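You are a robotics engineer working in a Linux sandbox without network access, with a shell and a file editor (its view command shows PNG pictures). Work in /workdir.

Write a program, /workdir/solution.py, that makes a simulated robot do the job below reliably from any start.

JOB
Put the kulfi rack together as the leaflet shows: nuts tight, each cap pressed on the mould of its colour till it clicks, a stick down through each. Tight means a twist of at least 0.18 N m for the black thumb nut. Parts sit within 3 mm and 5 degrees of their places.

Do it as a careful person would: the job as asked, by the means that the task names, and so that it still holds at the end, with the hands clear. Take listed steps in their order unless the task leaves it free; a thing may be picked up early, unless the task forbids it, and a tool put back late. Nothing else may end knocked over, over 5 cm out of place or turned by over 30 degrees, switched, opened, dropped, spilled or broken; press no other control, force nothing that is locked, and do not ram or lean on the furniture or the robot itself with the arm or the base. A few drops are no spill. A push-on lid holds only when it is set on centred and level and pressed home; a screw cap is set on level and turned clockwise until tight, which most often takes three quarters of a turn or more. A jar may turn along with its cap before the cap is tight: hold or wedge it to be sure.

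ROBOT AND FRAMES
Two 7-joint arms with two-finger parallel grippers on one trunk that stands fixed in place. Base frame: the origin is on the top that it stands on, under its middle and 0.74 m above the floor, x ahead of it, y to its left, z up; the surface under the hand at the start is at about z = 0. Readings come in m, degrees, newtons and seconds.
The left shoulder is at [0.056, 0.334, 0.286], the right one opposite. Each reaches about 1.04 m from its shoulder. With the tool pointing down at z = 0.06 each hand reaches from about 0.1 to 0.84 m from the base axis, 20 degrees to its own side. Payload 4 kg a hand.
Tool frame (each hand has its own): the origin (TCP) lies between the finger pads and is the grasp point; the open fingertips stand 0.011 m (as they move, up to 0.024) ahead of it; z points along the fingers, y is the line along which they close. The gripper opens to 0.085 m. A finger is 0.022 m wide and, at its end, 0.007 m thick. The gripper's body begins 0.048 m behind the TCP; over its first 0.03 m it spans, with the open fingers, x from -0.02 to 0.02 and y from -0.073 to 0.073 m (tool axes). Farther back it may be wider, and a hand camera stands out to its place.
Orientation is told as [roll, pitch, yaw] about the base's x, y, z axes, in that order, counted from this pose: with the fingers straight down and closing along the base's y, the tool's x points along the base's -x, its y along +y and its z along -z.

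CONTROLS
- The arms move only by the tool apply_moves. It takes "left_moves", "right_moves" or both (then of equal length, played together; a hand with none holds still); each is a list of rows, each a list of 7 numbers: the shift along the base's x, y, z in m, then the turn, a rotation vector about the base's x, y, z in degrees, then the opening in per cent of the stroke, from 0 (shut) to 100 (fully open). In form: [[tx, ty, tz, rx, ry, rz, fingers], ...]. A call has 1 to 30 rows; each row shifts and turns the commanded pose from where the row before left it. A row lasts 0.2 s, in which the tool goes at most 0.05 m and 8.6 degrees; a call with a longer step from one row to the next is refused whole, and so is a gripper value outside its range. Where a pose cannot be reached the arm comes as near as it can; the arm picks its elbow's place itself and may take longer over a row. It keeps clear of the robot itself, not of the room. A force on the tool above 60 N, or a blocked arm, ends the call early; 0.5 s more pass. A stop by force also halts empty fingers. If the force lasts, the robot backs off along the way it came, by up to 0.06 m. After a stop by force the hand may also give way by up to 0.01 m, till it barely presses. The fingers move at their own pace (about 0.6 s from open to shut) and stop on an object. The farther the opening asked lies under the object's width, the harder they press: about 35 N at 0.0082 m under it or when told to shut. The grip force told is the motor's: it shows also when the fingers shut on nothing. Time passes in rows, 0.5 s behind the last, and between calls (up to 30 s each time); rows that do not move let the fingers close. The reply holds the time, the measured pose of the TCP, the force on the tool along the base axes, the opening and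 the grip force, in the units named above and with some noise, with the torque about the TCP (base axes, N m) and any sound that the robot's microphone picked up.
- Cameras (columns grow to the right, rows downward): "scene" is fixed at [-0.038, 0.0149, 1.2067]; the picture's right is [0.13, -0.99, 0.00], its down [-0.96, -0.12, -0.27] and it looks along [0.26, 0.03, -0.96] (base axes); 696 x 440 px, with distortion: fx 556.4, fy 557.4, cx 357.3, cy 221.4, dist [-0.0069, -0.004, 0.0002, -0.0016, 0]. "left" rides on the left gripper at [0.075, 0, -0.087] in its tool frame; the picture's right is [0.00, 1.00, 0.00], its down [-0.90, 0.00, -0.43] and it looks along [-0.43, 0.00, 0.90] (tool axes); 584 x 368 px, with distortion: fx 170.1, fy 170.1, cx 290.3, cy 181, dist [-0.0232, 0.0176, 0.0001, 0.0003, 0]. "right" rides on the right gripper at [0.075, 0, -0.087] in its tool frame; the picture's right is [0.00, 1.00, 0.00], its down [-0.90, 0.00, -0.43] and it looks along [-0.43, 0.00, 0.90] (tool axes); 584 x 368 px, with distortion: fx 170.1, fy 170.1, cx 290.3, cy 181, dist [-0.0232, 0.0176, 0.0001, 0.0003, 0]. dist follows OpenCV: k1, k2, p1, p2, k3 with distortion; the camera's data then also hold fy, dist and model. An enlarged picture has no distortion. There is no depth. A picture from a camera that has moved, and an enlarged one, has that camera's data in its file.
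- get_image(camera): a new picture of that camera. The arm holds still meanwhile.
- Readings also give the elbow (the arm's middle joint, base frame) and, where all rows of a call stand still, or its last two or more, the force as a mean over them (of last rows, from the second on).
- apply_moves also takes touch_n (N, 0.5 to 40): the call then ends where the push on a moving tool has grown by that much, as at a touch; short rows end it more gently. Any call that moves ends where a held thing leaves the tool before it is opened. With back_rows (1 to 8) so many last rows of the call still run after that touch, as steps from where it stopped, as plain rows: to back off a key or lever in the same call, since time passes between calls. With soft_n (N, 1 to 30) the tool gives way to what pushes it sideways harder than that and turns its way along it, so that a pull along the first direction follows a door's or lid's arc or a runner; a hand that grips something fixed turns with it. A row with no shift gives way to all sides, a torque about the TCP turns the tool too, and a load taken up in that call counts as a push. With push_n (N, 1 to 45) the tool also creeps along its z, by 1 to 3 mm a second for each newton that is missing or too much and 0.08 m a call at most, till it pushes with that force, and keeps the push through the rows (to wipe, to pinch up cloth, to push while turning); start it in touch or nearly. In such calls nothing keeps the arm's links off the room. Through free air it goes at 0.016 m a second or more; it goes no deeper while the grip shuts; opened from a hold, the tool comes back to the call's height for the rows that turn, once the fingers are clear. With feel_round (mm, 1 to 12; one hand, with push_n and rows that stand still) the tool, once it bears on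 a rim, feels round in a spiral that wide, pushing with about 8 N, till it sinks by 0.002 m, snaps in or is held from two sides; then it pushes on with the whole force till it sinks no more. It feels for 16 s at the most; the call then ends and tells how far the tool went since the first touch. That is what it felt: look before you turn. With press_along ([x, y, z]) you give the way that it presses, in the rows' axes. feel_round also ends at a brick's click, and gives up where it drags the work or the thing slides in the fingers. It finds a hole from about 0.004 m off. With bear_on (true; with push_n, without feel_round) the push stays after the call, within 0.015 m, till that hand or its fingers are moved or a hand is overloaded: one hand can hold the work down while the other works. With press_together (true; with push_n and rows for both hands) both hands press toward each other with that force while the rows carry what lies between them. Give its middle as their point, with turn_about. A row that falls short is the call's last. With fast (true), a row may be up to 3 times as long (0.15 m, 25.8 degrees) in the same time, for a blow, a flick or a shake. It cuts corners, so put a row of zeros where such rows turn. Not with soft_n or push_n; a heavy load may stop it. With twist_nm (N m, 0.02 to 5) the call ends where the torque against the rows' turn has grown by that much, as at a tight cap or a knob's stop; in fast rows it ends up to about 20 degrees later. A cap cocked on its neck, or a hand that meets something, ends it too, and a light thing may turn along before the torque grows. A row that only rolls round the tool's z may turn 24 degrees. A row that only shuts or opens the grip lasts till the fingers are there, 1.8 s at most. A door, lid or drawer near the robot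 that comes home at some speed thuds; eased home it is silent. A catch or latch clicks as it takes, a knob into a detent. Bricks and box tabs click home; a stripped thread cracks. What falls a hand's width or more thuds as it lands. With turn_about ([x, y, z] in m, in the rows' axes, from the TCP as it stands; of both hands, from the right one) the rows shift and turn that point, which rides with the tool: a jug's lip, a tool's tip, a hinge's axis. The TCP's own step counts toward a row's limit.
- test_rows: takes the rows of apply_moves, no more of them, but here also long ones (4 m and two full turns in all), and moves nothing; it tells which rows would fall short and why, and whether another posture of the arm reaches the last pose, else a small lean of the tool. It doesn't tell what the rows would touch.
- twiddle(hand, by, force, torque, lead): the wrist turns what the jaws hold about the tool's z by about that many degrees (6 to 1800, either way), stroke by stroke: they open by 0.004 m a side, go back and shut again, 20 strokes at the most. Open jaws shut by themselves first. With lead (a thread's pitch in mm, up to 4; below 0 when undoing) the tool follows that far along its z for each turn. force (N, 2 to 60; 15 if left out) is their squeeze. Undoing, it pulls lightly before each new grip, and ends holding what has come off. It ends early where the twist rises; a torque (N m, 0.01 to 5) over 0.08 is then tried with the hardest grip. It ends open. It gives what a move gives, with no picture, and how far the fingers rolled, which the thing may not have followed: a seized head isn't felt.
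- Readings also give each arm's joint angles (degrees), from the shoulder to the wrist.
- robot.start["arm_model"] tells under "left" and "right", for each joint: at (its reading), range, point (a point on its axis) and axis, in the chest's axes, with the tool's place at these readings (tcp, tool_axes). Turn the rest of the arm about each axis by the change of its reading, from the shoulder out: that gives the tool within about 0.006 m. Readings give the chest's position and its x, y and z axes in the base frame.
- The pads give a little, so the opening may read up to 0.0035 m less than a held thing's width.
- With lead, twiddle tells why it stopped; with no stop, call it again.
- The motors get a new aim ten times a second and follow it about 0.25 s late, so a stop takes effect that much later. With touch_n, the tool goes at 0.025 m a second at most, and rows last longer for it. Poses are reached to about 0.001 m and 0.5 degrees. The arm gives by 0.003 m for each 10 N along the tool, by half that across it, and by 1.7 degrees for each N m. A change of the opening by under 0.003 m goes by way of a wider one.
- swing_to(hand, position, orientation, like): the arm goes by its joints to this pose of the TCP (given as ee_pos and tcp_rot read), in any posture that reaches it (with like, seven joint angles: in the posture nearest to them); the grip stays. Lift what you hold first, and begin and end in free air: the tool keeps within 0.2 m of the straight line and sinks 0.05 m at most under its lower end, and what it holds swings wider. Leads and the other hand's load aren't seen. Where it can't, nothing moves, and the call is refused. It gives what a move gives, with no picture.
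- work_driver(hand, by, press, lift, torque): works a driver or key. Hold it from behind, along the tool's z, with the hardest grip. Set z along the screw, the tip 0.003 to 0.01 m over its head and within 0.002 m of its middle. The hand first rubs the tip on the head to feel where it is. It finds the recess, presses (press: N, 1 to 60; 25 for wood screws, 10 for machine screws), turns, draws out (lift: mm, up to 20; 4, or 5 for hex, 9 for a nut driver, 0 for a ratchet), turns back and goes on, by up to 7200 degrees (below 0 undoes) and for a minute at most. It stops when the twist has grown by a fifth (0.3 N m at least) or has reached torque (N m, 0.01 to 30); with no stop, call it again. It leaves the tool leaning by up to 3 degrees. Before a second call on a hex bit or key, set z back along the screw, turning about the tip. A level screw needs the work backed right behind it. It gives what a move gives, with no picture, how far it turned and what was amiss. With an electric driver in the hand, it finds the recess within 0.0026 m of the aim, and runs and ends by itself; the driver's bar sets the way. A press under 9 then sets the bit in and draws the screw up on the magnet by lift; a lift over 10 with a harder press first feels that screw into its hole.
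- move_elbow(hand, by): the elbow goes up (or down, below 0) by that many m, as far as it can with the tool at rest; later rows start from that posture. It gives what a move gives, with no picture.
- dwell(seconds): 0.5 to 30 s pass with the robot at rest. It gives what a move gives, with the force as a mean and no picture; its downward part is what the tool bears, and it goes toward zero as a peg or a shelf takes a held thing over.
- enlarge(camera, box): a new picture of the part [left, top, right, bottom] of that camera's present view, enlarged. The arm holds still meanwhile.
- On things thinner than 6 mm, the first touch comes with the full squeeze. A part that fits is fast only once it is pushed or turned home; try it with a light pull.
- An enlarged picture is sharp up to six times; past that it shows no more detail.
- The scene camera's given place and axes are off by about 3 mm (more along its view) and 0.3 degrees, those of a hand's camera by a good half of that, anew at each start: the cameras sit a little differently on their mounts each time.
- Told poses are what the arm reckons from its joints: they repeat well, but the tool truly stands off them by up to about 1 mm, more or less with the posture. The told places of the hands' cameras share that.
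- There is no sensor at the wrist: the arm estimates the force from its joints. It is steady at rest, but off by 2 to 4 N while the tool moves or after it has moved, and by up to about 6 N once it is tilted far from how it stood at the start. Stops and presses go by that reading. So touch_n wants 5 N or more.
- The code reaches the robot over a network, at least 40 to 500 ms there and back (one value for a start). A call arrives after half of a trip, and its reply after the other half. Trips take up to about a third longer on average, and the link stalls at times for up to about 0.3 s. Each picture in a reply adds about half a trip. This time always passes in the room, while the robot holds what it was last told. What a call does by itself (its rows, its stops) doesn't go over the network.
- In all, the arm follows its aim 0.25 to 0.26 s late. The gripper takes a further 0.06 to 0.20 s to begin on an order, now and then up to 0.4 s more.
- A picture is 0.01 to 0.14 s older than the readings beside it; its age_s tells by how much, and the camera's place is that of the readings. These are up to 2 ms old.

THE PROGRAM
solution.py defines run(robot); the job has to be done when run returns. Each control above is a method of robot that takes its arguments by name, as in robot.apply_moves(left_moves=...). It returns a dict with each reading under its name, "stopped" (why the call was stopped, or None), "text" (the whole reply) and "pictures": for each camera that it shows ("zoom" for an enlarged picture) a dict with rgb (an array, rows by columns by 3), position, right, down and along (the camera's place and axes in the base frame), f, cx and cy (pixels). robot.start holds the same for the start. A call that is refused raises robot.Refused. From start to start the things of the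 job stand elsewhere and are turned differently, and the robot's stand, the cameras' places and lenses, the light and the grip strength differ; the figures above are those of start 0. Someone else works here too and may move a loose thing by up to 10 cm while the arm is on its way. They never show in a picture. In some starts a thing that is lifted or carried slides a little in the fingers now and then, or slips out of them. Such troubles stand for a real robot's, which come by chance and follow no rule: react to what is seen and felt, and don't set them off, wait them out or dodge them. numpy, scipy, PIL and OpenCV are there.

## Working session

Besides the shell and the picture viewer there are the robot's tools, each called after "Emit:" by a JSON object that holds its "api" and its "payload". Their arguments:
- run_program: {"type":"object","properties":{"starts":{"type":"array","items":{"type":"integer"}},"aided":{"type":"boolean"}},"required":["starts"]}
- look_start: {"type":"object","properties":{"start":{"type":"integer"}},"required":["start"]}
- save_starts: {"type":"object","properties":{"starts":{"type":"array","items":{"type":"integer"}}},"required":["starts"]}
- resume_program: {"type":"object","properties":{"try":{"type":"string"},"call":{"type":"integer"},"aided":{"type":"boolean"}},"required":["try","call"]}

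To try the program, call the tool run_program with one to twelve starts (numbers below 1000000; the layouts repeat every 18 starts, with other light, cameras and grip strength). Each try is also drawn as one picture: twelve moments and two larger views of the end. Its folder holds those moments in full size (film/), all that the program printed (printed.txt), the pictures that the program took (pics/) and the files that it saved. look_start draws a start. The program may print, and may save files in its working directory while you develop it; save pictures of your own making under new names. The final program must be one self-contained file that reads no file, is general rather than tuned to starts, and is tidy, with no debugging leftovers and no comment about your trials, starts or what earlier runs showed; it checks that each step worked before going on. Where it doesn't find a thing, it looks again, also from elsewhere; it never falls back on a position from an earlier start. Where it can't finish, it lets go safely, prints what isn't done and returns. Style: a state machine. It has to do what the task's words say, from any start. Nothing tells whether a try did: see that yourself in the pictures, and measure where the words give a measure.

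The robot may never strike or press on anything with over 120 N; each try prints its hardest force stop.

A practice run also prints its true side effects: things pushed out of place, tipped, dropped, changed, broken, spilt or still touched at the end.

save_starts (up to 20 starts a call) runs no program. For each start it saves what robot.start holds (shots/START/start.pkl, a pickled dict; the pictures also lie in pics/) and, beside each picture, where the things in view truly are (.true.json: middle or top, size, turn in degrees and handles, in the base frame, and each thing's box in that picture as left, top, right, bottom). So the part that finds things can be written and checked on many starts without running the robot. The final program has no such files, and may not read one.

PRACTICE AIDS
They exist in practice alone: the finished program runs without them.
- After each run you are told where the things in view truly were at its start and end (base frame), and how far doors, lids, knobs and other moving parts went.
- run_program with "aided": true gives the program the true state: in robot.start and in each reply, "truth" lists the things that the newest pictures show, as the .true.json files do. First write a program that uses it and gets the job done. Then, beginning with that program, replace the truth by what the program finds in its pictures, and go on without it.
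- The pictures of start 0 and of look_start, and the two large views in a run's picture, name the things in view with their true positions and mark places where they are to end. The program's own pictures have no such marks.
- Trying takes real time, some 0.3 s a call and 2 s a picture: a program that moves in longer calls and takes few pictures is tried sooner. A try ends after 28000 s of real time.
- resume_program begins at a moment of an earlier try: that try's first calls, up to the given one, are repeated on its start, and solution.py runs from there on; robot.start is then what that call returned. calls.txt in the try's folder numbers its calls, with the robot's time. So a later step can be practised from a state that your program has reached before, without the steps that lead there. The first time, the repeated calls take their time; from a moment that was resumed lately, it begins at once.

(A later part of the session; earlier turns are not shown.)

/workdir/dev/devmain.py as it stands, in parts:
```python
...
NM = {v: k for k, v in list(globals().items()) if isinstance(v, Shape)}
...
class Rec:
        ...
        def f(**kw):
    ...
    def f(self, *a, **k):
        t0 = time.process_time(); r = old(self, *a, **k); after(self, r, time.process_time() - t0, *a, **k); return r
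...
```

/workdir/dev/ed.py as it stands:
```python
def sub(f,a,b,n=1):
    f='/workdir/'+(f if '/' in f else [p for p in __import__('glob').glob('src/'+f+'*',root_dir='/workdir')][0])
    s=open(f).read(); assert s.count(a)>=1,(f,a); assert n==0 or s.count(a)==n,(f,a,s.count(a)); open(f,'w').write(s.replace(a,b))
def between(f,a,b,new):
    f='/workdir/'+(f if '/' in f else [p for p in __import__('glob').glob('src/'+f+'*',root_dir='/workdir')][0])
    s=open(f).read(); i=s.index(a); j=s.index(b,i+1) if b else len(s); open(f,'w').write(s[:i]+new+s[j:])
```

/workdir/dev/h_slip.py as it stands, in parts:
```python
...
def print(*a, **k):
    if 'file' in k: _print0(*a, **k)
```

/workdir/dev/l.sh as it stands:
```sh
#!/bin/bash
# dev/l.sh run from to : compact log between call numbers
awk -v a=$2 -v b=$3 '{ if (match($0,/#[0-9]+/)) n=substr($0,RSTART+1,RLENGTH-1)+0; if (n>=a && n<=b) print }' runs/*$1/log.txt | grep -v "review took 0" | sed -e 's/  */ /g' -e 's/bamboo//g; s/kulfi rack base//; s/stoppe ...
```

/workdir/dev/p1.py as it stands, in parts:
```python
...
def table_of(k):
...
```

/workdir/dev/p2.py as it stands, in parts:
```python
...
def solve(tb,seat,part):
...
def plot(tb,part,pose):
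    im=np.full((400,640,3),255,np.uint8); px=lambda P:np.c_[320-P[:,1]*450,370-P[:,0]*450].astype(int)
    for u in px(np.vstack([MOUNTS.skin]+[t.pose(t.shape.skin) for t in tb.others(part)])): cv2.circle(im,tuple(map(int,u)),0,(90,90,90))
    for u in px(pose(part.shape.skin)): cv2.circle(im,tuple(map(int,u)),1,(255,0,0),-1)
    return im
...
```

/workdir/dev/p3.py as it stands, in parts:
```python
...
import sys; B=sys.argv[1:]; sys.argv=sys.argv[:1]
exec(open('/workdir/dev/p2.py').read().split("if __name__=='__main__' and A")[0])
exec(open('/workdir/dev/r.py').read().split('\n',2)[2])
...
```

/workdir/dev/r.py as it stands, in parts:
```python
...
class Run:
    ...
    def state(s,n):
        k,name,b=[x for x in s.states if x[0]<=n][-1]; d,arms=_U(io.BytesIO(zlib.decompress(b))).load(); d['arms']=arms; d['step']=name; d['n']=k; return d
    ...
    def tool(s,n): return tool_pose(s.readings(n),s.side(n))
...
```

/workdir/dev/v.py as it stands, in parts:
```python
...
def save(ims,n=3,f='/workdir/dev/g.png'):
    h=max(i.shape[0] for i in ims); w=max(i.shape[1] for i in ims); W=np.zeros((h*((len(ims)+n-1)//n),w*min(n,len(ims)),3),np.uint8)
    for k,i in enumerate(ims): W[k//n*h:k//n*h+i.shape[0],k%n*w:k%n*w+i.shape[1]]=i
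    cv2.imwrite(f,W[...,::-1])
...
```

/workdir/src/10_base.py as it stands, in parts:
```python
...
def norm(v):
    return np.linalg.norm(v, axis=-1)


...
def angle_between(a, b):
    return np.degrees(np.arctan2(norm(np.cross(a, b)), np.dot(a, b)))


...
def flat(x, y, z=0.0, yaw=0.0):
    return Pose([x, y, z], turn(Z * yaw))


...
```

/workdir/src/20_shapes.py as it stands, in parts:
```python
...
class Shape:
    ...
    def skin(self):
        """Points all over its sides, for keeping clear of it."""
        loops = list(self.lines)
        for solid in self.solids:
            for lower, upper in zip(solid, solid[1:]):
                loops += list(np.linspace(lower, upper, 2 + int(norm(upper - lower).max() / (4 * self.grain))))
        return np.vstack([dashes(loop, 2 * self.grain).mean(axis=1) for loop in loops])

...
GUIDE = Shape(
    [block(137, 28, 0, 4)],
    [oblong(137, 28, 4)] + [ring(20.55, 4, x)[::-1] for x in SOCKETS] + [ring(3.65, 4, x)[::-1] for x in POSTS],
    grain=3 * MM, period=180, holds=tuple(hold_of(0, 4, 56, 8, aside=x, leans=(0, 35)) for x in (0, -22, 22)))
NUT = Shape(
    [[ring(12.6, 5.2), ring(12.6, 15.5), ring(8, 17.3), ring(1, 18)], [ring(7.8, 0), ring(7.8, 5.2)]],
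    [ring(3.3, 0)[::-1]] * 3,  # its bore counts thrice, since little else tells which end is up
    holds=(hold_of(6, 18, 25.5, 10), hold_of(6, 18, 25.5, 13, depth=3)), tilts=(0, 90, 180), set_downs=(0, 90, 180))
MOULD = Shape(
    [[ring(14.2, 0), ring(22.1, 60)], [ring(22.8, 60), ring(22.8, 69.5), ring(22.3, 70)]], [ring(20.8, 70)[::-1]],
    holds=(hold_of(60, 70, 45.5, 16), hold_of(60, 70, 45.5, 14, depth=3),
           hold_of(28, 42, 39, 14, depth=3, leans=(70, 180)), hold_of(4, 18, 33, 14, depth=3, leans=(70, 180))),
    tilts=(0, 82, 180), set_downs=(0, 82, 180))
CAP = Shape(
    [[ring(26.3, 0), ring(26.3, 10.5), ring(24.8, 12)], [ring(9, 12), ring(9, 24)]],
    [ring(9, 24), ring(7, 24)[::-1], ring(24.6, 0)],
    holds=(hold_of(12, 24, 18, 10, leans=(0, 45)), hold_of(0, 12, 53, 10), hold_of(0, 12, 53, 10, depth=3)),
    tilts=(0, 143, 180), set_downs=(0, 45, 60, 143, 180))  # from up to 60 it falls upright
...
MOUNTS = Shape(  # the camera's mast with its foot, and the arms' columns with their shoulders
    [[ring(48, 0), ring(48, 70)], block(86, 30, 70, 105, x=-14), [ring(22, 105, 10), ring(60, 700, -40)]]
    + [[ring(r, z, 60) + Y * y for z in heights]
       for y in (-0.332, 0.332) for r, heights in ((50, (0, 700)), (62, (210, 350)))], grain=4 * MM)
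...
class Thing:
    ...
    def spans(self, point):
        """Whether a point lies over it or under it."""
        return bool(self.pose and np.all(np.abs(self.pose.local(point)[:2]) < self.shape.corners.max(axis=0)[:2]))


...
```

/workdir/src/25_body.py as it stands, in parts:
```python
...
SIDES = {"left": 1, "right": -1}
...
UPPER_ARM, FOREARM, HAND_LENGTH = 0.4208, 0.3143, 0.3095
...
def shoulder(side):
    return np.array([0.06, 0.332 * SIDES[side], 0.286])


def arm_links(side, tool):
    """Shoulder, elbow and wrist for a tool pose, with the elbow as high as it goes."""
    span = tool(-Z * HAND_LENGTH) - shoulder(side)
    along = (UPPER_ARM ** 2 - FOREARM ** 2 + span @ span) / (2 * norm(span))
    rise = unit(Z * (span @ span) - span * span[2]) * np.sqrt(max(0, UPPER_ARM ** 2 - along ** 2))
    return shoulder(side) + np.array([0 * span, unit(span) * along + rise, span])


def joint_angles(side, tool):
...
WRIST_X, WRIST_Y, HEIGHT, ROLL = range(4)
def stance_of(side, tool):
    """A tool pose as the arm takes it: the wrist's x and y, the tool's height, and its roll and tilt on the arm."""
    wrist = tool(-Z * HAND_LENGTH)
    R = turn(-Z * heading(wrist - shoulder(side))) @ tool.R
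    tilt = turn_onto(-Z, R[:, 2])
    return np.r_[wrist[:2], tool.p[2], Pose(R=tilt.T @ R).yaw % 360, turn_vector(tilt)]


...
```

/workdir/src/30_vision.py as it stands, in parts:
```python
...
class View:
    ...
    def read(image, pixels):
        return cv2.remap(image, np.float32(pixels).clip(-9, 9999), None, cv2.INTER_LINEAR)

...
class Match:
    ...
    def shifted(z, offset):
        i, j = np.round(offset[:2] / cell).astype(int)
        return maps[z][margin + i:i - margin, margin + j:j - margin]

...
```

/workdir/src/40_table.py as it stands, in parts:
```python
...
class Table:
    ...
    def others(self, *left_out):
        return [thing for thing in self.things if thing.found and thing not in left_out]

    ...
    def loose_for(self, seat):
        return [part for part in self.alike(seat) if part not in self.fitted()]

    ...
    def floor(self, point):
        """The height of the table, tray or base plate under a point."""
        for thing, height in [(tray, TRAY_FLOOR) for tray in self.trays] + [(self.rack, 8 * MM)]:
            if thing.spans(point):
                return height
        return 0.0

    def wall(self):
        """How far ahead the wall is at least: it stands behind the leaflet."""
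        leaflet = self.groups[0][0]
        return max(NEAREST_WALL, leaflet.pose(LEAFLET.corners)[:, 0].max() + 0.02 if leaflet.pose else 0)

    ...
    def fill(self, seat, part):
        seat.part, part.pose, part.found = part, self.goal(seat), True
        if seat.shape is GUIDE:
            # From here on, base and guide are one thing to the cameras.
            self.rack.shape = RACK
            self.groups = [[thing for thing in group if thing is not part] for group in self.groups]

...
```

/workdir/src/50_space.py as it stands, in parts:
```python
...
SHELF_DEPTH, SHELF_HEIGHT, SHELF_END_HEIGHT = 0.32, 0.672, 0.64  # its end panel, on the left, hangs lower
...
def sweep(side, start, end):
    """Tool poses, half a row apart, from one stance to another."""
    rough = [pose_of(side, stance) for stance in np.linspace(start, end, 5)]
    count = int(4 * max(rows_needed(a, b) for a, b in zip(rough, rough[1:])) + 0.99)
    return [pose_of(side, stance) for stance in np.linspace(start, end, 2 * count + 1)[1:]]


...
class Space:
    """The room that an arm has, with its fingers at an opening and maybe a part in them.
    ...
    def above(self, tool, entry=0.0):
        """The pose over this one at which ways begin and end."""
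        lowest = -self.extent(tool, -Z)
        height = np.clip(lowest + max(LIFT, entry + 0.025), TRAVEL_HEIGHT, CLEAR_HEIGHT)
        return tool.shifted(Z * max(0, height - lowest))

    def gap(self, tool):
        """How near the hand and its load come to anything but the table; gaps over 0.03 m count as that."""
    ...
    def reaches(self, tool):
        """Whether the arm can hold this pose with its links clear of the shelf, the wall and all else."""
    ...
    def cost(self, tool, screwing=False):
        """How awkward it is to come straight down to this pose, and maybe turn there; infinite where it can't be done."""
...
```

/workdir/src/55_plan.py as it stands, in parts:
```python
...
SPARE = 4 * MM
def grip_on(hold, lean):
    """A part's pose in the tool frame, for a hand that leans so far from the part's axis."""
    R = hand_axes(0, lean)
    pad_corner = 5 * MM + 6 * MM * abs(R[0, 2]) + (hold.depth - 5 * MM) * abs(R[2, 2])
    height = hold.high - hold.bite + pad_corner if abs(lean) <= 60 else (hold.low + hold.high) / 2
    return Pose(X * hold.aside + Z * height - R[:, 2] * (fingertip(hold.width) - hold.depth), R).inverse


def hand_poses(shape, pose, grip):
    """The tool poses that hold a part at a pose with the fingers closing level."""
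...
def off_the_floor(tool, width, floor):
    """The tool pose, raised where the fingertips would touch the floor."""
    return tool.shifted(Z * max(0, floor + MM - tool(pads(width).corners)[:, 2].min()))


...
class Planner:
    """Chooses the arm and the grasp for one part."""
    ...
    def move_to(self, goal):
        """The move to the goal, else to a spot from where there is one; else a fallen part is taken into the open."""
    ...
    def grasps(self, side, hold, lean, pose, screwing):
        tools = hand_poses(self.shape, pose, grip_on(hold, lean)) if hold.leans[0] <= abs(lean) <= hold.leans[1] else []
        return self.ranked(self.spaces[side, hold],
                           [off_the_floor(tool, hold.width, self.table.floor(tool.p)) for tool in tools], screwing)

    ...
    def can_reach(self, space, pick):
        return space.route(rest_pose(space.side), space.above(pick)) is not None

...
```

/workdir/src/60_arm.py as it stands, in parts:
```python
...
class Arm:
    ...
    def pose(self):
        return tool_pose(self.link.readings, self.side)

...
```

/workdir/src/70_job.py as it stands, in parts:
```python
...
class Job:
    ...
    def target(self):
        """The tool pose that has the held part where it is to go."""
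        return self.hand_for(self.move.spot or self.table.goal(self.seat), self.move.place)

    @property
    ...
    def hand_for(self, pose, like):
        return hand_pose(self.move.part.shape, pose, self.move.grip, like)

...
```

```bash
cd /workdir && cat dev/p1.py dev/p2.py; cat > dev/t20.py <<'E'
import sys; sys.argv=sys.argv[:1]
exec(open('/workdir/dev/p1.py').read().split("if __name__")[0])
E

```

```text
# offline planning on true layouts
exec(open('/workdir/dev/v.py').read())
import json
NM={v:k for k,v in globals().items() if isinstance(v,Shape)}
def truth(k):
    T={}
    for kk in (k,k+18):
      for f in glob.glob(f'/workdir/shots/{kk}/pics/*.true.json'):
        j=json.load(open(f)); j=j['things'] if isinstance(j,dict) else j
        for t in j:
            if kk==k or not any(t['name']==n and norm(np.subtract(c,t['centre']))<(.035 if 'stick' in n else .1 if 'nut' in n else 9) for n,c in T): T[t['name'],tuple(t['centre'])]=t
    return list(T.values())
def table_of(k):
    tb=Table()
    for nm,look,p,R in pickle.load(open('/workdir/dev/tables.pkl','rb'))[k]:
        th=[x for x in tb.things if NM[x.shape]==nm and x.look==look and not x.found][0]; th.pose=Pose(p,R); th.found=True
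    for s,h in zip(tb.groups[-2],tb.holes()): tb.note(s,h)
    for t in truth(k):
        if 'nut' in t['name'] and all(norm(n.pose.p[:2]-t['centre'][:2])>.05 for n in tb.groups[-1] if n.found):
            for n in tb.groups[-1]:
                if not n.found: tb.note(n,flat(*t['centre'][:2],t['foot_top_z'][0]))
    return tb
if __name__=='__main__':
  for k in map(int,sys.argv[1:]):
    tb=table_of(k); out=[]; t0=time.time()
    for seat in tb.seats:
        goal=tb.goal(seat)
        parts=sorted([p for p in tb.loose_for(seat) if p.found],key=lambda p:norm(p.pose.p-goal.p))
        if not parts: out.append('?'); continue
        part=parts[0]; s=NM[seat.shape][0]+':'
        for _ in range(2):
            m=Planner(tb,part,[]).move_to(goal)
            if not m: s+=f'NONE{part.pose.p[:2]}->{goal.p[:2]}'; break
            sp=Space(tb,m.side,m.hold.width+OPEN_BY)
            s+=f"{m.side[0]}{180-m.pick.tilt:.0f}/{m.cost:.0f}"+('' if sp.route(rest_pose(m.side),sp.above(m.pick)) is not None else 'NOWAY')
            if seat.shape is NUT and not m.spot: s+=f"a{Space(tb,m.side,m.hold.width+OPEN_BY,[part]).free_arc(m.place)}"
            if not m.spot: break
            part.pose=m.spot; s+='>'
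        out.append(s); tb.fill(seat,part)
    print(k,f'{time.time()-t0:.0f}s',' '.join(out),flush=True)
# planner on random fallen parts: p2.py kind seed0 n
import sys; A=sys.argv[1:]; sys.argv=sys.argv[:1]
exec(open('/workdir/dev/p1.py').read())
def fp(p): return f"{np.round(p.p*1000)} yaw {p.yaw:.0f} tilt {p.tilt:.0f}"
def case(kind,seed):
    rng=np.random.default_rng(seed); k=int(rng.integers(18)); tb=table_of(k)
    idx=rng.choice([i for i,s in enumerate(tb.seats) if NM[s.shape]==kind])
    for i,seat in enumerate(tb.seats):
        goal=tb.goal(seat); part=sorted(tb.loose_for(seat),key=lambda p:norm(p.pose.p-goal.p))[0]
        if i==idx: break
        tb.fill(seat,part)
    sh=part.shape; P=np.vstack([MOUNTS.skin]+[t.pose(t.shape.skin) for t in tb.others(part)]); tree=KDTree(P[P[:,2]<.1,:2])
    while 1:
        c=part.pose.p+(goal.p-part.pose.p)*np.clip(rng.uniform(-.3,1.2),0,1)+rng.normal(0,.05,3)
        pose=sh.resting(c[0],c[1],tb.floor(c),rng.uniform(0,360) if not sh.period else part.pose.yaw+rng.normal(0,25),rng.choice(sh.tilts[sh is STICK:]))
        if tree.query(pose(sh.skin)[:,:2])[0].min()>.002 and not tb.rack.spans(c) and not tb.groups[0][0].spans(c) and c[0]>0: break
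    part.pose=pose; return k,tb,seat,part
def solve(tb,seat,part):
    s=''; goal=tb.goal(seat)
    for _ in range(5):
        m=Planner(tb,part,[]).move_to(goal)
        if not m: return False,s+' NONE'
        s+=f" {m.side[0]}{m.lean}:{180-m.pick.tilt:.0f}/{180-m.place.tilt:.0f}c{m.cost:.0f}"
        if not m.spot: return True,s
        part.pose=m.spot; s+=f'>t{m.spot.tilt:.0f}'
    return False,s+' LOOP'
def plot(tb,part,pose):
    im=np.full((400,640,3),255,np.uint8); px=lambda P:np.c_[320-P[:,1]*450,370-P[:,0]*450].astype(int)
    for u in px(np.vstack([MOUNTS.skin]+[t.pose(t.shape.skin) for t in tb.others(part)])): cv2.circle(im,tuple(map(int,u)),0,(90,90,90))
    for u in px(pose(part.shape.skin)): cv2.circle(im,tuple(map(int,u)),1,(255,0,0),-1)
    return im
if __name__=='__main__' and A:
    ims=[]
    for seed in (range(int(A[1]),int(A[1])+int(A[2])) if A[1]!='l' else map(int,A[2:])):
        k,tb,seat,part=case(A[0],seed); t0=time.time(); p0=part.pose; ok,s=solve(tb,seat,part)
        print(A[0],seed,'L',k,np.round(p0(part.shape.middle)[:2]*1e3),f'h{heading(p0.axis):.0f} t{p0.tilt:.0f}',s,f'{time.time()-t0:.0f}s',flush=True)
        if not ok: ims.append(cv2.putText(plot(tb,part,p0),f'{seed} {seat.name}',(5,20),0,.6,(0,0,255)))
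    if ims: save(ims[:9],3,f'/workdir/dev/g_{A[0]}.png')
```

```bash
cd /workdir && cat > dev/t20.py <<'E'
import sys; sys.argv=sys.argv[:1]
exec(open('/workdir/dev/p2.py').read().split("if __name__=='__main__' and A")[0])
ims=[]
for k in range(18):
    tb=table_of(k); f=lambda t:f"({t.pose.p[0]*1e3:.0f},{t.pose.p[1]*1e3:.0f},{t.pose.yaw:.0f})" if t.found else '-'
    print(k,'leaf',f(tb.groups[0][0]),'rack',f(tb.rack),'black',f(tb.trays[0]),'brown',f(tb.trays[1]))
    im=plot(tb,tb.rack,tb.rack.pose)
    ims.append(cv2.putText(im[60:,:],str(k),(5,20),0,.6,(0,0,255)))
save([cv2.resize(i,None,fx=.75,fy=.75,interpolation=cv2.INTER_AREA) for i in ims],4)
E
python dev/t20.py
```

```text
0 leaf (599,-86,-93) rack (196,-26,-66) black (339,284,91) brown (341,-347,-89)
1 leaf (584,5,-97) rack (386,61,-89) black (340,383,91) brown (330,-256,-90)
2 leaf (538,-89,-85) rack (304,-85,-93) black (289,235,91) brown (280,-403,-94)
3 leaf (530,204,-94) rack (329,216,-77) black (291,531,91) brown (289,-100,-90)
4 leaf (547,-141,-91) rack (150,-127,-91) black (290,184,91) brown (295,-442,-92)
5 leaf (604,-66,-96) rack (311,79,-180) black (339,284,91) brown (336,-352,-85)
6 leaf (498,-173,-94) rack (276,-76,-87) black (239,232,91) brown (237,-395,-92)
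7 leaf (586,-188,-93) rack (375,-128,-75) black (340,186,91) brown (340,-449,-89)
8 leaf (600,-225,-90) rack (358,-118,-91) black (339,187,91) brown (333,-454,-87)
9 leaf (599,-92,-93) rack (350,-40,-89) black (340,284,91) brown (339,-346,-89)
10 leaf (594,-144,-88) rack (396,-135,-96) black (341,183,91) brown (340,-446,-89)
11 leaf (480,-133,-87) rack (281,-136,-93) black (240,184,91) brown (243,-452,-89)
12 leaf (593,-29,-92) rack (354,-29,-91) black (338,282,91) brown (349,-350,-92)
13 leaf (614,-138,-83) rack (359,-131,-90) black (339,184,91) brown (339,-449,-89)
14 leaf (606,-125,-94) rack (400,-143,-89) black (338,176,90) brown (341,-447,-89)
15 leaf (568,-63,-95) rack (333,-85,-99) black (288,235,91) brown (300,-406,-92)
16 leaf (589,-161,-95) rack (306,-110,-130) black (339,184,91) brown (340,-436,-88)
17 leaf (523,-244,-95) rack (264,-172,-59) black (289,134,91) brown (288,-497,-90)
```

View /workdir/dev/g.png

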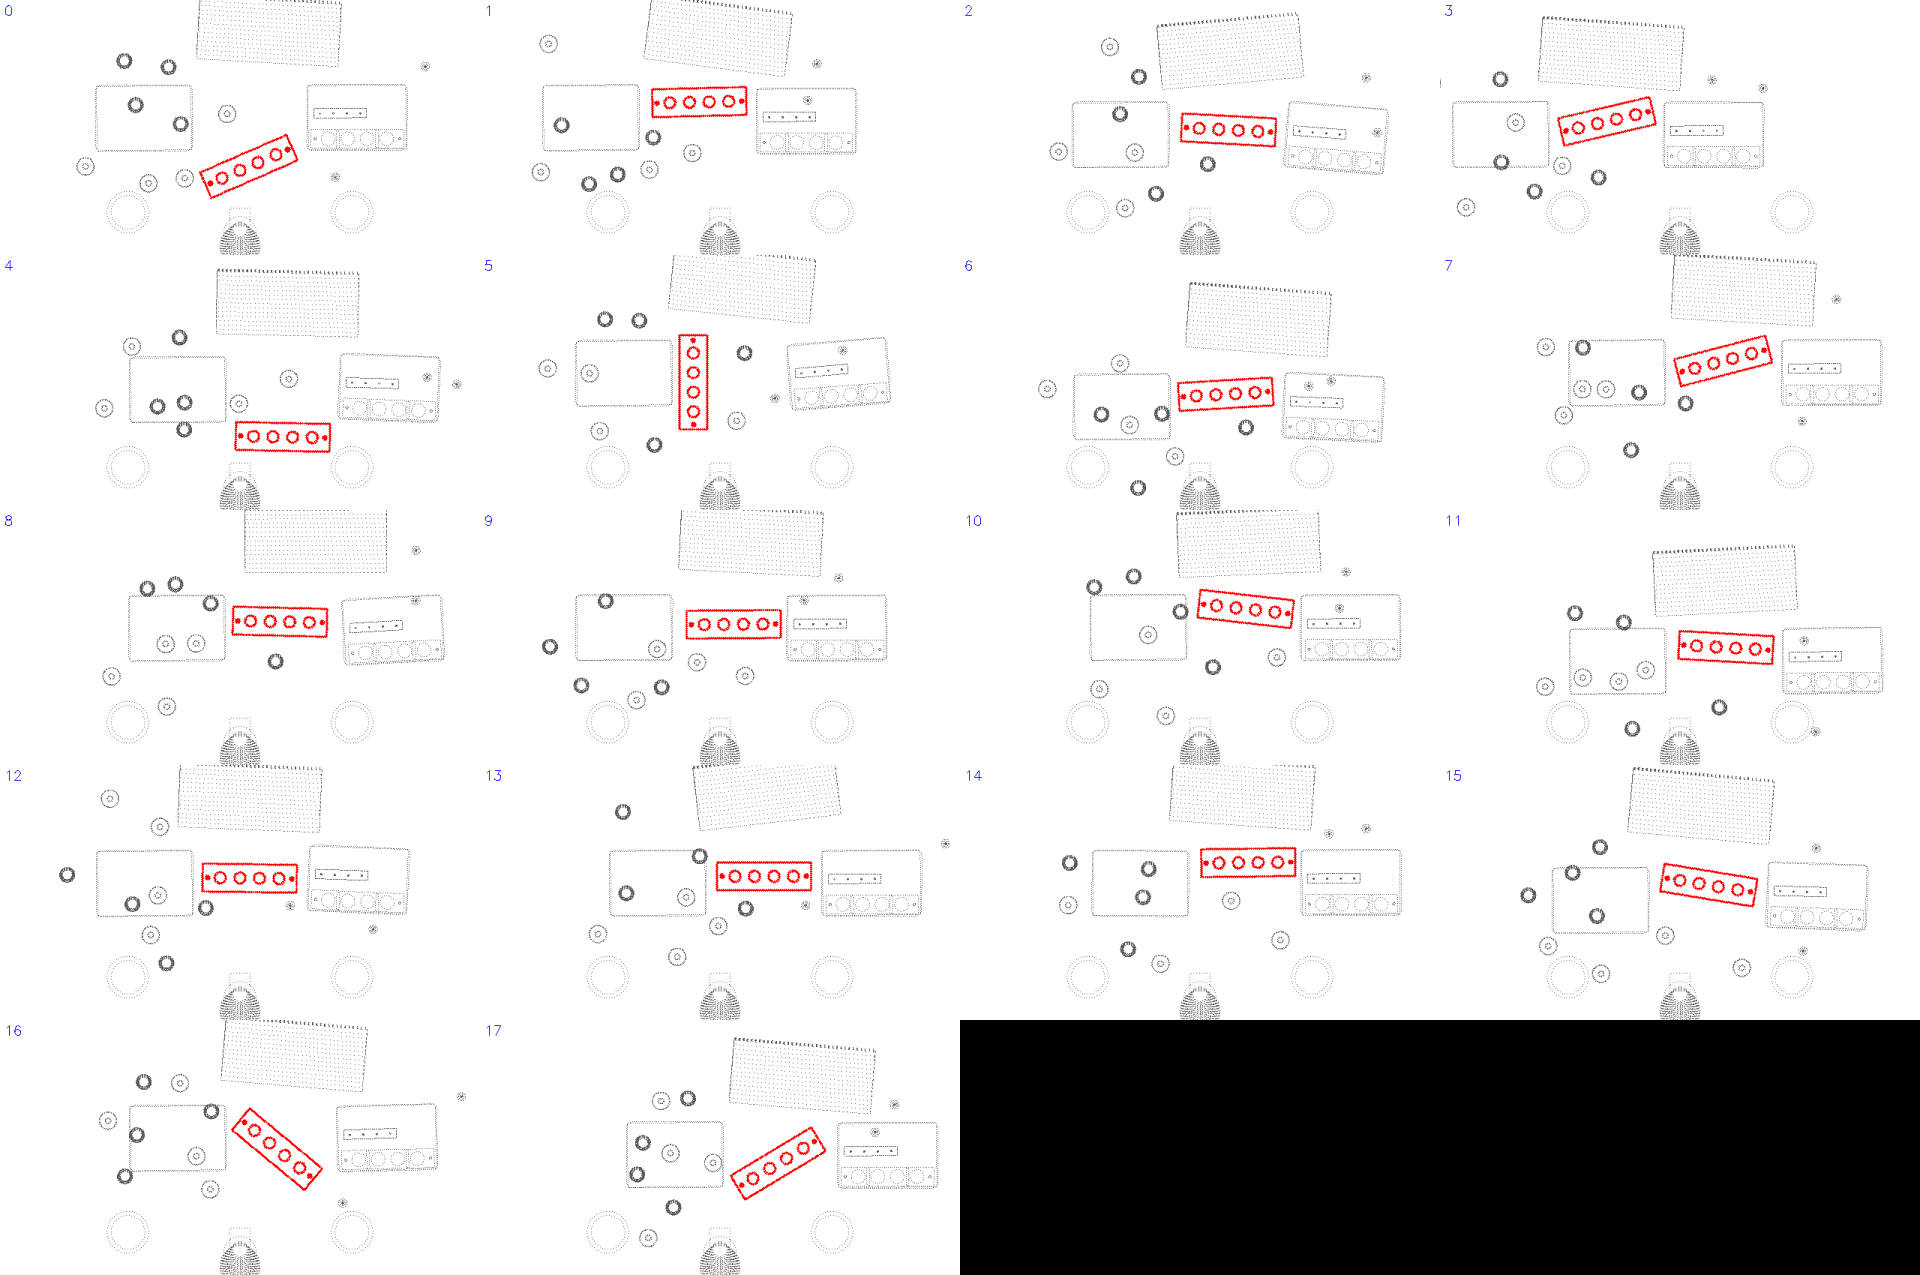

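```bash
cd /workdir
cat > dev/p5.py <<'E'
# nominal planner on new layouts (things of layout k, stand of layout j, rack of layout i): p5.py seeds...
import sys; B=sys.argv[1:]; sys.argv=sys.argv[:1]
exec(open('/workdir/dev/p2.py').read().split("if __name__=='__main__' and A")[0])
def stand(tb): return np.r_[np.round((tb.trays[0].pose.p[:2]-(.34,.284))/.05)*.05,0]
def layout(seed):
    rng=np.random.default_rng(seed); feet=KDTree(MOUNTS.skin[MOUNTS.skin[:,2]<.11,:2])
    while 1:
        k,j=rng.integers(18,size=2); tb=table_of(k); d=stand(table_of(j))-stand(tb)
        for t in tb.things: t.pose=t.pose.shifted(d)
        def clear(t,gap):
            pts=t.pose(t.shape.skin)[:,:2]
            return feet.query(pts)[0].min()>.008 and min(norm(t.pose.p[:2]-c) for c in [(0,0),(.06,.332),(.06,-.332)])>.06 and (gap is None or KDTree(np.vstack([o.pose(o.shape.skin) for o in tb.others(t)])[:,:2]).query(pts)[0].min()>gap and not tb.groups[0][0].spans(t.middle))
        # a new place for the rack
        old=tb.rack.pose
        for _ in range(30):
            tb.rack.pose=flat(*(old.p[:2]+rng.normal(0,.04,2)),0,old.yaw+rng.normal(0,20))
            if clear(tb.rack,.012) and not any(tb.rack.spans(o.middle) for o in tb.others(tb.rack)): break
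        else: tb.rack.pose=old
        for t in tb.things:
            if t.shape in (NUT,MOULD,CAP):
                old=t.pose
                for _ in range(30):
                    c=old.p+np.r_[rng.normal(0,.04,2),0]; t.pose=flat(c[0],c[1],tb.floor(c))
                    if clear(t,.012) and not tb.rack.spans(c) and not tb.groups[1][1].spans(c) and c[0]<tb.wall()-.08 and c[0]>-.02 and abs(c[1])<.75 and all(norm(o.pose.p-t.pose.p)>.075 for o in tb.others(t) if o.shape in (NUT,MOULD,CAP)): break
                else: t.pose=old
        if all(clear(t,None) for t in tb.things): return tb,k,j
if __name__=='__main__' and B:
  for seed in map(int,B):
    tb,k,j=layout(seed); out=[]; t0=time.time(); bad=False
    for seat in tb.seats:
        goal=tb.goal(seat)
        for part in sorted(tb.loose_for(seat),key=lambda p:norm(p.pose.p-goal.p)):
            p0=part.pose; ok,s=solve(tb,seat,part)
            if ok: break
        if not ok: bad=True; out.append(f'[{seat.name} {np.round(p0.p[:2]*1e3)}->{np.round(goal.p[:2]*1e3)}{s}]')
        elif '>' in s or seat.shape is GUIDE: out.append(NM[seat.shape][0]+s)
        tb.fill(seat,part)
    print(seed,'BAD' if bad else 'ok',k,j,f'{time.time()-t0:.0f}s',' '.join(out),flush=True)
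E
export OMP_NUM_THREADS=1; (timeout 560 python dev/p5.py $(seq 0 2 60) > /tmp/a.txt 2>&1 &  timeout 560 python dev/p5.py $(seq 1 2 60) > /tmp/b.txt 2>&1; wait); cat /tmp/a.txt /tmp/b.txt | cut -c1-220
```

```text
0 BAD 15 11 114s G r-25:25/25c9 N r-10:10/10c5>t0 l0:0/0c1 N r-30:30/30c8>t0 r0:0/0c1 [green cap [   9. -255.]->[253. -93.] NONE]
2 ok 15 4 22s G r-15:15/15c8 N r-25:25/25c7>t0 l0:0/0c2
4 ok 13 16 13s G r-5:5/5c6
6 ok 8 9 14s G l5:5/5c6
8 ok 12 5 17s G l5:5/5c6 N r-15:15/15c5>t0 r0:0/0c1
10 ok 13 17 12s G r-5:5/5c6
12 ok 11 4 17s G r-15:15/15c8 N r-35:35/35c11>t0 r0:0/0c1
14 ok 2 14 25s G r-10:10/10c7 N r0:0/0c1>t0 l0:0/0c2
16 ok 9 10 17s G r-5:5/5c6
18 ok 16 7 19s G r-5:5/5c6 N l-5:5/5c3>t0 r0:0/0c1 N r0:0/0c1>t0 l0:0/0c1
20 ok 16 5 13s G l5:5/5c7
22 BAD 13 6 76s G r-30:30/30c10 [pink cap [-10. 257.]->[311.  -0.] NONE]
24 ok 6 5 25s G l5:5/5c6 N r-15:15/15c4>t0 r0:0/0c1
26 ok 15 8 26s G r0:0/0c5 N r-25:25/25c6>t0 r0:0/0c1
28 ok 11 15 49s G r-25:25/25c9 N r-5:5/5c4>t0 r0:0/0c1 N r-45:45/45c13>t0 l0:0/0c1
30 ok 1 4 26s G r-15:15/15c8 N r-15:15/15c5>t0 l0:0/0c1
32 ok 15 2 25s G r-25:25/25c8 N l-5:5/5c3>t0 r0:0/0c1
34 ok 1 0 20s G l5:5/5c6
1 ok 8 9 25s G l5:5/5c6
3 ok 14 1 25s G l0:0/0c5
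5 ok 12 14 27s G r-5:5/5c6 N r-5:5/5c3>t0 r0:0/0c1
7 ok 17 11 50s G r-25:25/25c9 N r-10:10/10c6>t0 l0:0/0c1 N r0:0/0c0>t0 l0:0/0c2
9 ok 7 15 49s G r-25:25/25c9 N l-25:25/25c7>t0 l0:0/0c1
11 ok 2 2 13s G r-30:30/30c9
13 ok 16 15 24s G l10:10/10c9 N l-10:10/10c4>t0 r0:0/0c1 N r0:0/0c1>t0 l0:0/0c1
15 ok 16 12 16s G l5:5/5c7
17 ok 13 15 19s G r-25:25/25c8
19 ok 10 7 12s G r-5:5/5c6
21 ok 5 14 13s G r-5:5/5c5
23 ok 0 12 13s G l5:5/5c6 N r0:0/0c0>t0 l0:0/0c1
25 ok 9 2 51s G r-25:25/25c9 N r0:0/0c3>t0 l0:0/0c1
27 ok 0 12 27s G l5:5/5c6 N l-10:10/10c4>t0 l0:0/0c1
29 ok 16 0 15s G l5:5/5c7
31 ok 9 16 25s G r-5:5/5c6 N r-15:15/15c4>t0 r0:0/0c1
33 ok 15 7 32s G r0:0/0c5 N l10:10/10c4>t0 r0:0/0c1
35 ok 1 6 50s G r-30:30/30c10 N r-15:15/15c5>t0 l0:0/0c1 N r5:5/5c2>t0 l0:0/0c2
37 ok 2 12 19s G l5:5/5c7
39 ok 17 9 21s G l5:5/5c7 N r-15:15/15c5>t0 r0:0/0c1
41 ok 11 17 28s G r-10:10/10c6 N r-20:20/20c5>t0 r0:0/0c1 N r-40:40/40c10>t0 r0:0/0c1
```

```bash
cd /workdir && dev/l.sh 034_start42 8 48 130; cat > dev/t20.py <<'E'
exec(open('/workdir/dev/r.py').read())
R=Run('034_start42'); d=R.state(48); T=d['table']
seat=T.seats[0]; goal=T.goal(seat); part=T.loose_for(seat)[0]; P=Planner(T,part,[])
for (side,hold),sp in P.spaces.items():
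    for lean in range(-35,36,5):
        a,b=P.grasps(side,hold,lean,part.pose,False),P.grasps(side,hold,lean,goal,False)
        if a: print(side,hold.aside,lean,len(a),len(b),P.can_reach(sp,a[0][1]),[(round(sp.gap(t)*1e3,1),sp.reaches(t),round(stance_of(side,t)[ROLL]),round(joint_angles(side,t)[6])) for t in hand_poses(GUIDE,goal,grip_on(hold,lean))])
E
OMP_NUM_THREADS=1 python dev/t20.py
```

```text
 #8 fit pads dark (6, 6, 6) s 0.46 n 322 d [1.8 1. 0.5] [1.8 1. 0.5] yaw -0.0 tilt 0.0 
[21s #8] SURVEY guide
 review LEAFLET bright [ 495.6 -169.3 0.1] yaw -94.3 tilt 0.0 s 0.64
 review BASE bright [274.3 -75.3 0.1] yaw -86.6 tilt 0.0 s 0.73
 review GUIDE bright [ 169.8 -389.6 20. ] yaw 87.2 tilt 0.0 s 0.90
 review BLACK_TRAY dark [238.4 233.7 0.3] yaw 90.6 tilt 0.0 s 0.60
 review BROWN_TRAY dark [ 233.5 -391.3 0.1] yaw -92.3 tilt 0.0 s 0.58
 review CAP pink [291.2 452.8 -0. ] yaw 0.0 tilt 0.0 s 0.73
 review MOULD pink MISSING
 review CAP green [366.9 237.6 -0.1] yaw -0.0 tilt 0.0 s 0.66
 review MOULD green [216.7 113.4 4. ] yaw -0.0 tilt 0.0 s 0.63
 review CAP orange [90. 75.6 0. ] yaw 0.0 tilt 0.0 s 0.72
 review MOULD orange [215.5 293.1 4.1] yaw 0.0 tilt 0.0 s 0.76
 review CAP blue [184.2 209. 4. ] yaw 0.0 tilt 0.0 s 0.61
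 review MOULD blue [ 176.2 -135.2 0. ] yaw 0.0 tilt 0.0 s 0.56
 review STICK  [ 247.5 -362.9 4.2] yaw -92.3 tilt 1.5 s 0.70
 review STICK  [ 249.1 -323. 4. ] yaw -0.0 tilt 1.2 s 0.63
 review STICK  [ 250.1 -283.5 4. ] yaw -0.0 tilt 1.0 s 0.62
 review STICK  [ 245. -402.8 4.2] yaw -92.2 tilt 1.4 s 0.59
 review NUT black [ 311.4 -385.4 4. ] yaw -0.0 tilt 0.0 s 0.66
 review NUT black [ 296.9 -320.7 4. ] yaw -0.0 tilt 0.0 s 0.57
 review took 22.3
[60s #30] CHOOSE guide
[60s #30] INSPECT guide
 #38 examine 4v lead [293. 432. 35.] 17s NOTHING
[92s #38] CHOOSE guide
[92s #38] INSPECT guide
 #40 move_elbow -> [127.9 183.2 240.5] yaw 95.6 tilt 179.7 F [0.2, 0.0, -0.9] w 0.0853 g 0.1 q3 -15.7  stop 
 #48 examine 3v lead [ 34. 167. 35.] 10s mid [ -2. 186. 35.] tilt 0 
[145s #48] CHOOSE guide
 plan 3.3s right cost 12.2 w 0.056 pick [ 168.5 -417.8 36.6] yaw 87.2 tilt 145.0 place [480. 311.7 21.7] yaw 90.0 tilt 145.0 spot 
[145s #48] REACH guide
right -0.022 -35 1 1 True [(np.float64(16.2), np.True_, 207, 17), (np.float64(11.1), False, 81, 2)]
```

```bash
cd /workdir && cat > dev/t20.py <<'E'
exec(open('/workdir/dev/r.py').read())
R=Run('034_start42'); d=R.state(48); T=d['table']
seat=T.seats[0]; goal=T.goal(seat); part=T.loose_for(seat)[0]; P=Planner(T,part,[])
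def why(sp,tool):
    side=sp.side
    joints=arm_links(side,tool); span=joints[2]-joints[0]; bend=angle_between(joints[2]-joints[1],tool.axis)
    links=np.linspace(joints[:-1],joints[1:],10).reshape(-1,3); x,y,z=links.T
    ceiling=np.where(y>0.33,SHELF_END_HEIGHT,SHELF_HEIGHT); sh=norm(np.c_[sp.wall-SHELF_DEPTH-x,ceiling-z].clip(0)).min()
    return f"span {norm(span)*1e3:.0f}/{norm(span[:2])*1e3:.0f} bend {bend:.0f} shelf {sh*1e3:.0f} tall {norm(sp.tall[:,None]-links).min()*1e3:.0f} gap {sp.gap(tool)*1e3:.1f} roll {stance_of(side,tool)[ROLL]-180:.0f}/{joint_angles(side,tool)[6]:.0f}"
for side in SIDES:
  for hold in GUIDE.holds[:2]:
    sp=P.spaces[side,hold]
    for lean in (-45,-40,-35,-30,-20,-10,0,10,20):
        for t in hand_poses(GUIDE,part.pose,grip_on(hold,lean)):
            s=norm(t(-Z*HAND_LENGTH)-shoulder(side))
            if .235<s<.73: print(side,hold.aside,lean,round(t.yaw),why(sp,t),round(sp.cost(t),1))
hold=GUIDE.holds[1]; g=grip_on(hold,-35); sp=P.spaces['right',hold]
a=P.grasps('right',hold,-35,part.pose,False)[0][1]; b=P.grasps('right',hold,-35,goal,False)[0][1]
print(stance_of('right',a),stance_of('right',b))
laden=Space(T,'right',hold.width,[part],(GUIDE,g),SPARE)
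print(why(laden,laden.above(a)),why(laden,laden.above(b)))
E
OMP_NUM_THREADS=1 python dev/t20.py
```

```text
left 0.0 -45 -93 span 511/510 bend 17 shelf 236 tall 115 gap 0.0 roll 164/-30 inf
left 0.0 -40 -93 span 530/530 bend 11 shelf 237 tall 112 gap 0.0 roll 164/-62 inf
left 0.0 -35 -93 span 551/551 bend 11 shelf 240 tall 109 gap 0.0 roll 165/-116 inf
left 0.0 -30 -93 span 574/574 bend 18 shelf 245 tall 95 gap 0.0 roll 165/-145 inf
left 0.0 -20 -93 span 624/623 bend 37 shelf 262 tall 66 gap 0.0 roll 167/-161 inf
left 0.0 -10 -93 span 678/675 bend 58 shelf 294 tall 52 gap 0.0 roll 168/-166 inf
left 0.0 10 87 span 678/675 bend 58 shelf 294 tall 52 gap 0.0 roll -12/14 inf
left 0.0 20 87 span 624/623 bend 37 shelf 262 tall 66 gap 0.0 roll -13/19 inf
left -0.022 -45 -93 span 490/489 bend 20 shelf 229 tall 120 gap 0.0 roll 163/-24 inf
left -0.022 -40 -93 span 509/508 bend 12 shelf 230 tall 116 gap 0.0 roll 163/-48 inf
left -0.022 -35 -93 span 530/530 bend 10 shelf 232 tall 112 gap 0.0 roll 164/-100 inf
left -0.022 -30 -93 span 553/552 bend 16 shelf 237 tall 109 gap 0.0 roll 165/-138 inf
left -0.022 -20 -93 span 603/601 bend 34 shelf 251 tall 76 gap 0.0 roll 166/-160 inf
left -0.022 -10 -93 span 656/654 bend 54 shelf 277 tall 55 gap 0.0 roll 167/-166 inf
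left -0.022 0 -93 span 711/708 bend 78 shelf 330 tall 44 gap 0.0 roll 168/-168 inf
left -0.022 10 87 span 699/697 bend 64 shelf 316 tall 45 gap 2.3 roll -12/13 inf
left -0.022 20 87 span 646/644 bend 41 shelf 275 tall 59 gap 0.8 roll -13/17 inf
right 0.0 -45 87 span 302/301 bend 43 shelf 193 tall 240 gap 4.1 roll -22/1 9.1
right 0.0 -40 87 span 282/282 bend 38 shelf 183 tall 240 gap 4.0 roll -24/1 8.9
right 0.0 -35 87 span 261/261 bend 33 shelf 174 tall 240 gap 3.9 roll -25/2 inf
right 0.0 -30 87 span 241/240 bend 27 shelf 165 tall 239 gap 3.2 roll -28/3 inf
right -0.022 -45 87 span 323/321 bend 47 shelf 200 tall 240 gap 7.3 roll -21/-1 5.4
right -0.022 -40 87 span 302/302 bend 41 shelf 190 tall 240 gap 7.2 roll -22/-1 4.8
right -0.022 -35 87 span 281/281 bend 36 shelf 181 tall 240 gap 7.3 roll -24/-1 4.6
right -0.022 -30 87 span 261/260 bend 30 shelf 174 tall 240 gap 7.4 roll -26/-0 inf
[  0.1598  -0.5951   0.0366 156.4391  13.9891  32.0811   0.    ] [  0.2622   0.1301   0.0658 207.0005 -15.8884  31.1847   0.    ]
span 295/281 bend 54 shelf 203 tall 240 gap 19.6 roll -24/-10 span 513/504 bend 78 shelf 170 tall 164 gap 30.0 roll 27/19
```

```bash
cd /workdir && grep -m1 plan runs/029_start6/log.txt runs/028_start6/log.txt runs/034_start47/log.txt; cat > /tmp/e.py <<'E'
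exec(open('/workdir/dev/ed.py').read())
sub('20','leans=(0, 35)','leans=(0, 40)')
sub('70','''        return self.hand_for(self.move.spot or self.table.goal(self.seat), self.move.place)
''','''        move = self.move
        return off_the_floor(self.hand_for(move.spot or self.table.goal(self.seat), move.place), move.hold.width, 0)
''')
E
python /tmp/e.py; cat >> dev/t20.py <<'E'
print()
ends=np.array([stance_of('right',laden.above(t)) for t in (a,b)])
for lane in (.36,.4,.44,.48,.52):
  for rise in (.055,.09,.13):
    s=ends.copy(); s[:,0]=lane; s[:,2]=ends[:,2].min()+rise
    ts=sweep('right',*s); bad=[t for t in ts if not(laden.reaches(t) and laden.gap(t)>.02)]
    print(lane,rise,len(bad),len(ts),bad and why(laden,bad[len(bad)//2]))
m=Planner(T,part,[]).move_to(goal); print(m.side,m.lean,m.hold.aside,m.spot)
E
OMP_NUM_THREADS=1 python dev/t20.py | tail -17
```

```text
runs/029_start6/log.txt:    plan 1.9s right cost 10.1 w 0.056 pick [ 172.7 -419.4   36.6] yaw 87.3 tilt 150.0 place [274.7 -48.8  66.3] yaw -86.6 tilt 150.0 spot None
runs/028_start6/log.txt:    plan 0.7s None
runs/034_start47/log.txt:    plan 2.7s right cost 9.8 w 0.056 pick [ 180.5 -477.7   36.5] yaw 90.6 tilt 150.0 place [ 285.1 -105.8   65.8] yaw -93.2 tilt 150.0 spot None

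0.36 0.055 26 46 span 341/305 bend 69 shelf 111 tall 240 gap 1.2 roll -2/-1
0.36 0.09 25 46 span 356/302 bend 76 shelf 114 tall 240 gap 0.0 roll -3/-2
0.36 0.13 27 46 span 379/302 bend 85 shelf 106 tall 240 gap 2.3 roll -3/-2
0.4 0.055 21 42 span 376/343 bend 71 shelf 91 tall 240 gap 3.4 roll -2/-1
0.4 0.09 19 42 span 390/341 bend 78 shelf 93 tall 240 gap 0.0 roll -3/-2
0.4 0.13 21 42 span 411/341 bend 86 shelf 86 tall 240 gap 1.1 roll -3/-2
0.44 0.055 16 40 span 418/389 bend 75 shelf 73 tall 223 gap 13.2 roll 0/0
0.44 0.09 10 40 span 425/381 bend 81 shelf 74 tall 240 gap 3.7 roll -3/-2
0.44 0.13 14 40 span 444/381 bend 88 shelf 68 tall 240 gap 0.0 roll -3/-3
0.48 0.055 20 38 span 463/436 bend 79 shelf 61 tall 202 gap 19.7 roll 3/2
0.48 0.09 9 38 span 460/420 bend 83 shelf 59 tall 228 gap 30.0 roll -5/-4
0.48 0.13 23 38 span 478/420 bend 90 shelf 54 tall 240 gap 29.5 roll -5/-4
0.52 0.055 33 36 span 505/481 bend 83 shelf 55 tall 185 gap 17.1 roll 5/4
0.52 0.09 20 36 span 497/460 bend 87 shelf 51 tall 216 gap 30.0 roll -4/-3
0.52 0.13 27 36 span 514/460 bend 93 shelf 46 tall 240 gap 30.0 roll -4/-3
right -35 -0.022 <__main__.Pose object at 0x7f64b0cb0170>
```

```bash
cd /workdir && cat > dev/p6.py <<'E'
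# guide plans for near stands
import sys; C=sys.argv[1:]; sys.argv=sys.argv[:1]
exec(open('/workdir/dev/p5.py').read().split("if __name__=='__main__' and B")[0].replace('''split("if __name__=='__main__' and A")''','''split("if __name__=='__main__' and A")'''))
for dy in map(float,C):
  for k in (0,1,2,3,5,6,7,9,11,13,16,17):
    tb=table_of(k); d=np.array([-.1,dy,0])-stand(tb)
    for t in tb.things: t.pose=t.pose.shifted(d)
    seat=tb.seats[0]; part=tb.loose_for(seat)[0]; p=part.pose.p; ok,s=solve(tb,seat,part); print(dy,k,np.round(p[:2]*1e3),np.round(tb.rack.pose.p[:2]*1e3),s,flush=True)
E
export OMP_NUM_THREADS=1; (timeout 560 python dev/p6.py -0.05 0.05 > /tmp/a.txt 2>&1 &  timeout 560 python dev/p6.py 0 0.15 > /tmp/b.txt 2>&1; wait); cat /tmp/a.txt /tmp/b.txt | cut -c1-220
```

```text
-0.05 0 [ 178. -398.] [ 96. -76.]  NONE
-0.05 1 [ 166. -406.] [286. -89.]  r-30:30/30c10
-0.05 2 [ 167. -400.] [254. -85.]  r-30:30/30c11
-0.05 3 [ 176. -400.] [279. -84.]  r-30:30/30c10
-0.05 5 [ 173. -408.] [211.  29.]  r-30:30/30c9
-0.05 6 [ 174. -392.] [276. -76.]  r-30:30/30c11
-0.05 7 [ 176. -401.] [275. -78.]  r-30:30/30c10
-0.05 9 [ 175. -398.] [250. -90.]  r-30:30/30c10
-0.05 11 [ 179. -404.] [281. -86.]  r-30:30/30c10
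-0.05 13 [ 176. -401.] [259. -81.]  r-30:30/30c10
-0.05 16 [ 177. -389.] [206. -60.]  r-30:30/30c10
-0.05 17 [ 175. -397.] [214. -72.]  r-30:30/30c10
0.05 0 [ 178. -298.] [96. 24.]  NONE
0.05 1 [ 166. -306.] [286.  11.]  r-40:40/40c16
0.05 2 [ 167. -300.] [254.  15.]  l15:15/15c13
0.05 3 [ 176. -300.] [279.  16.]  l5:5/5c9
0.05 5 [ 173. -308.] [211. 129.]  r-40:40/40c16
0.05 6 [ 174. -292.] [276.  24.]  l0:0/0c7
0.05 7 [ 176. -301.] [275.  22.]  l5:5/5c8
0.05 9 [ 175. -298.] [250.  10.]  l0:0/0c7
0.05 11 [ 179. -304.] [281.  14.]  l10:10/10c10
0.05 13 [ 176. -301.] [259.  19.]  l5:5/5c9
0.05 16 [ 177. -289.] [206.  40.]  l0:0/0c8
0.05 17 [ 175. -297.] [214.  28.]  l5:5/5c9
0.0 0 [ 178. -348.] [ 96. -26.]  NONE
0.0 1 [ 166. -356.] [286. -39.]  r-40:40/40c13>t0 r5:5/5c3
0.0 2 [ 167. -350.] [254. -35.]  NONE
0.0 3 [ 176. -350.] [279. -34.]  r-40:40/40c13>t0 r-15:15/15c4
0.0 5 [ 173. -358.] [211.  79.]  r-35:35/35c12
0.0 6 [ 174. -342.] [276. -26.]  NONE
0.0 7 [ 176. -351.] [275. -28.]  r-40:40/40c14>t0 r-35:35/35c11
0.0 9 [ 175. -348.] [250. -40.]  r-40:40/40c14>t0 r-30:30/30c10
0.0 11 [ 179. -354.] [281. -36.]  r-40:40/40c12>t0 r-20:20/20c6
0.0 13 [ 176. -351.] [259. -31.]  r-40:40/40c13>t0 r-10:10/10c4
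0.0 16 [ 177. -339.] [206. -10.]  r-40:40/40c14
0.0 17 [ 175. -347.] [214. -22.]  r-40:40/40c13
0.15 0 [ 178. -198.] [ 96. 124.]  l-10:10/10c6
0.15 1 [ 166. -206.] [286. 111.]  l0:0/0c3
0.15 2 [ 167. -200.] [254. 115.]  l0:0/0c4
0.15 3 [ 176. -200.] [279. 116.]  l0:0/0c4
0.15 5 [ 173. -208.] [211. 229.]  l-15:15/15c8
0.15 6 [ 174. -192.] [276. 124.]  l0:0/0c3
0.15 7 [ 176. -201.] [275. 122.]  l0:0/0c3
0.15 9 [ 175. -198.] [250. 110.]  l0:0/0c3
0.15 11 [ 179. -204.] [281. 114.]  l0:0/0c3
0.15 13 [ 176. -201.] [259. 119.]  l0:0/0c3
0.15 16 [ 177. -189.] [206. 140.]  l-5:5/5c6
0.15 17 [ 175. -197.] [214. 128.]  l0:0/0c4
```

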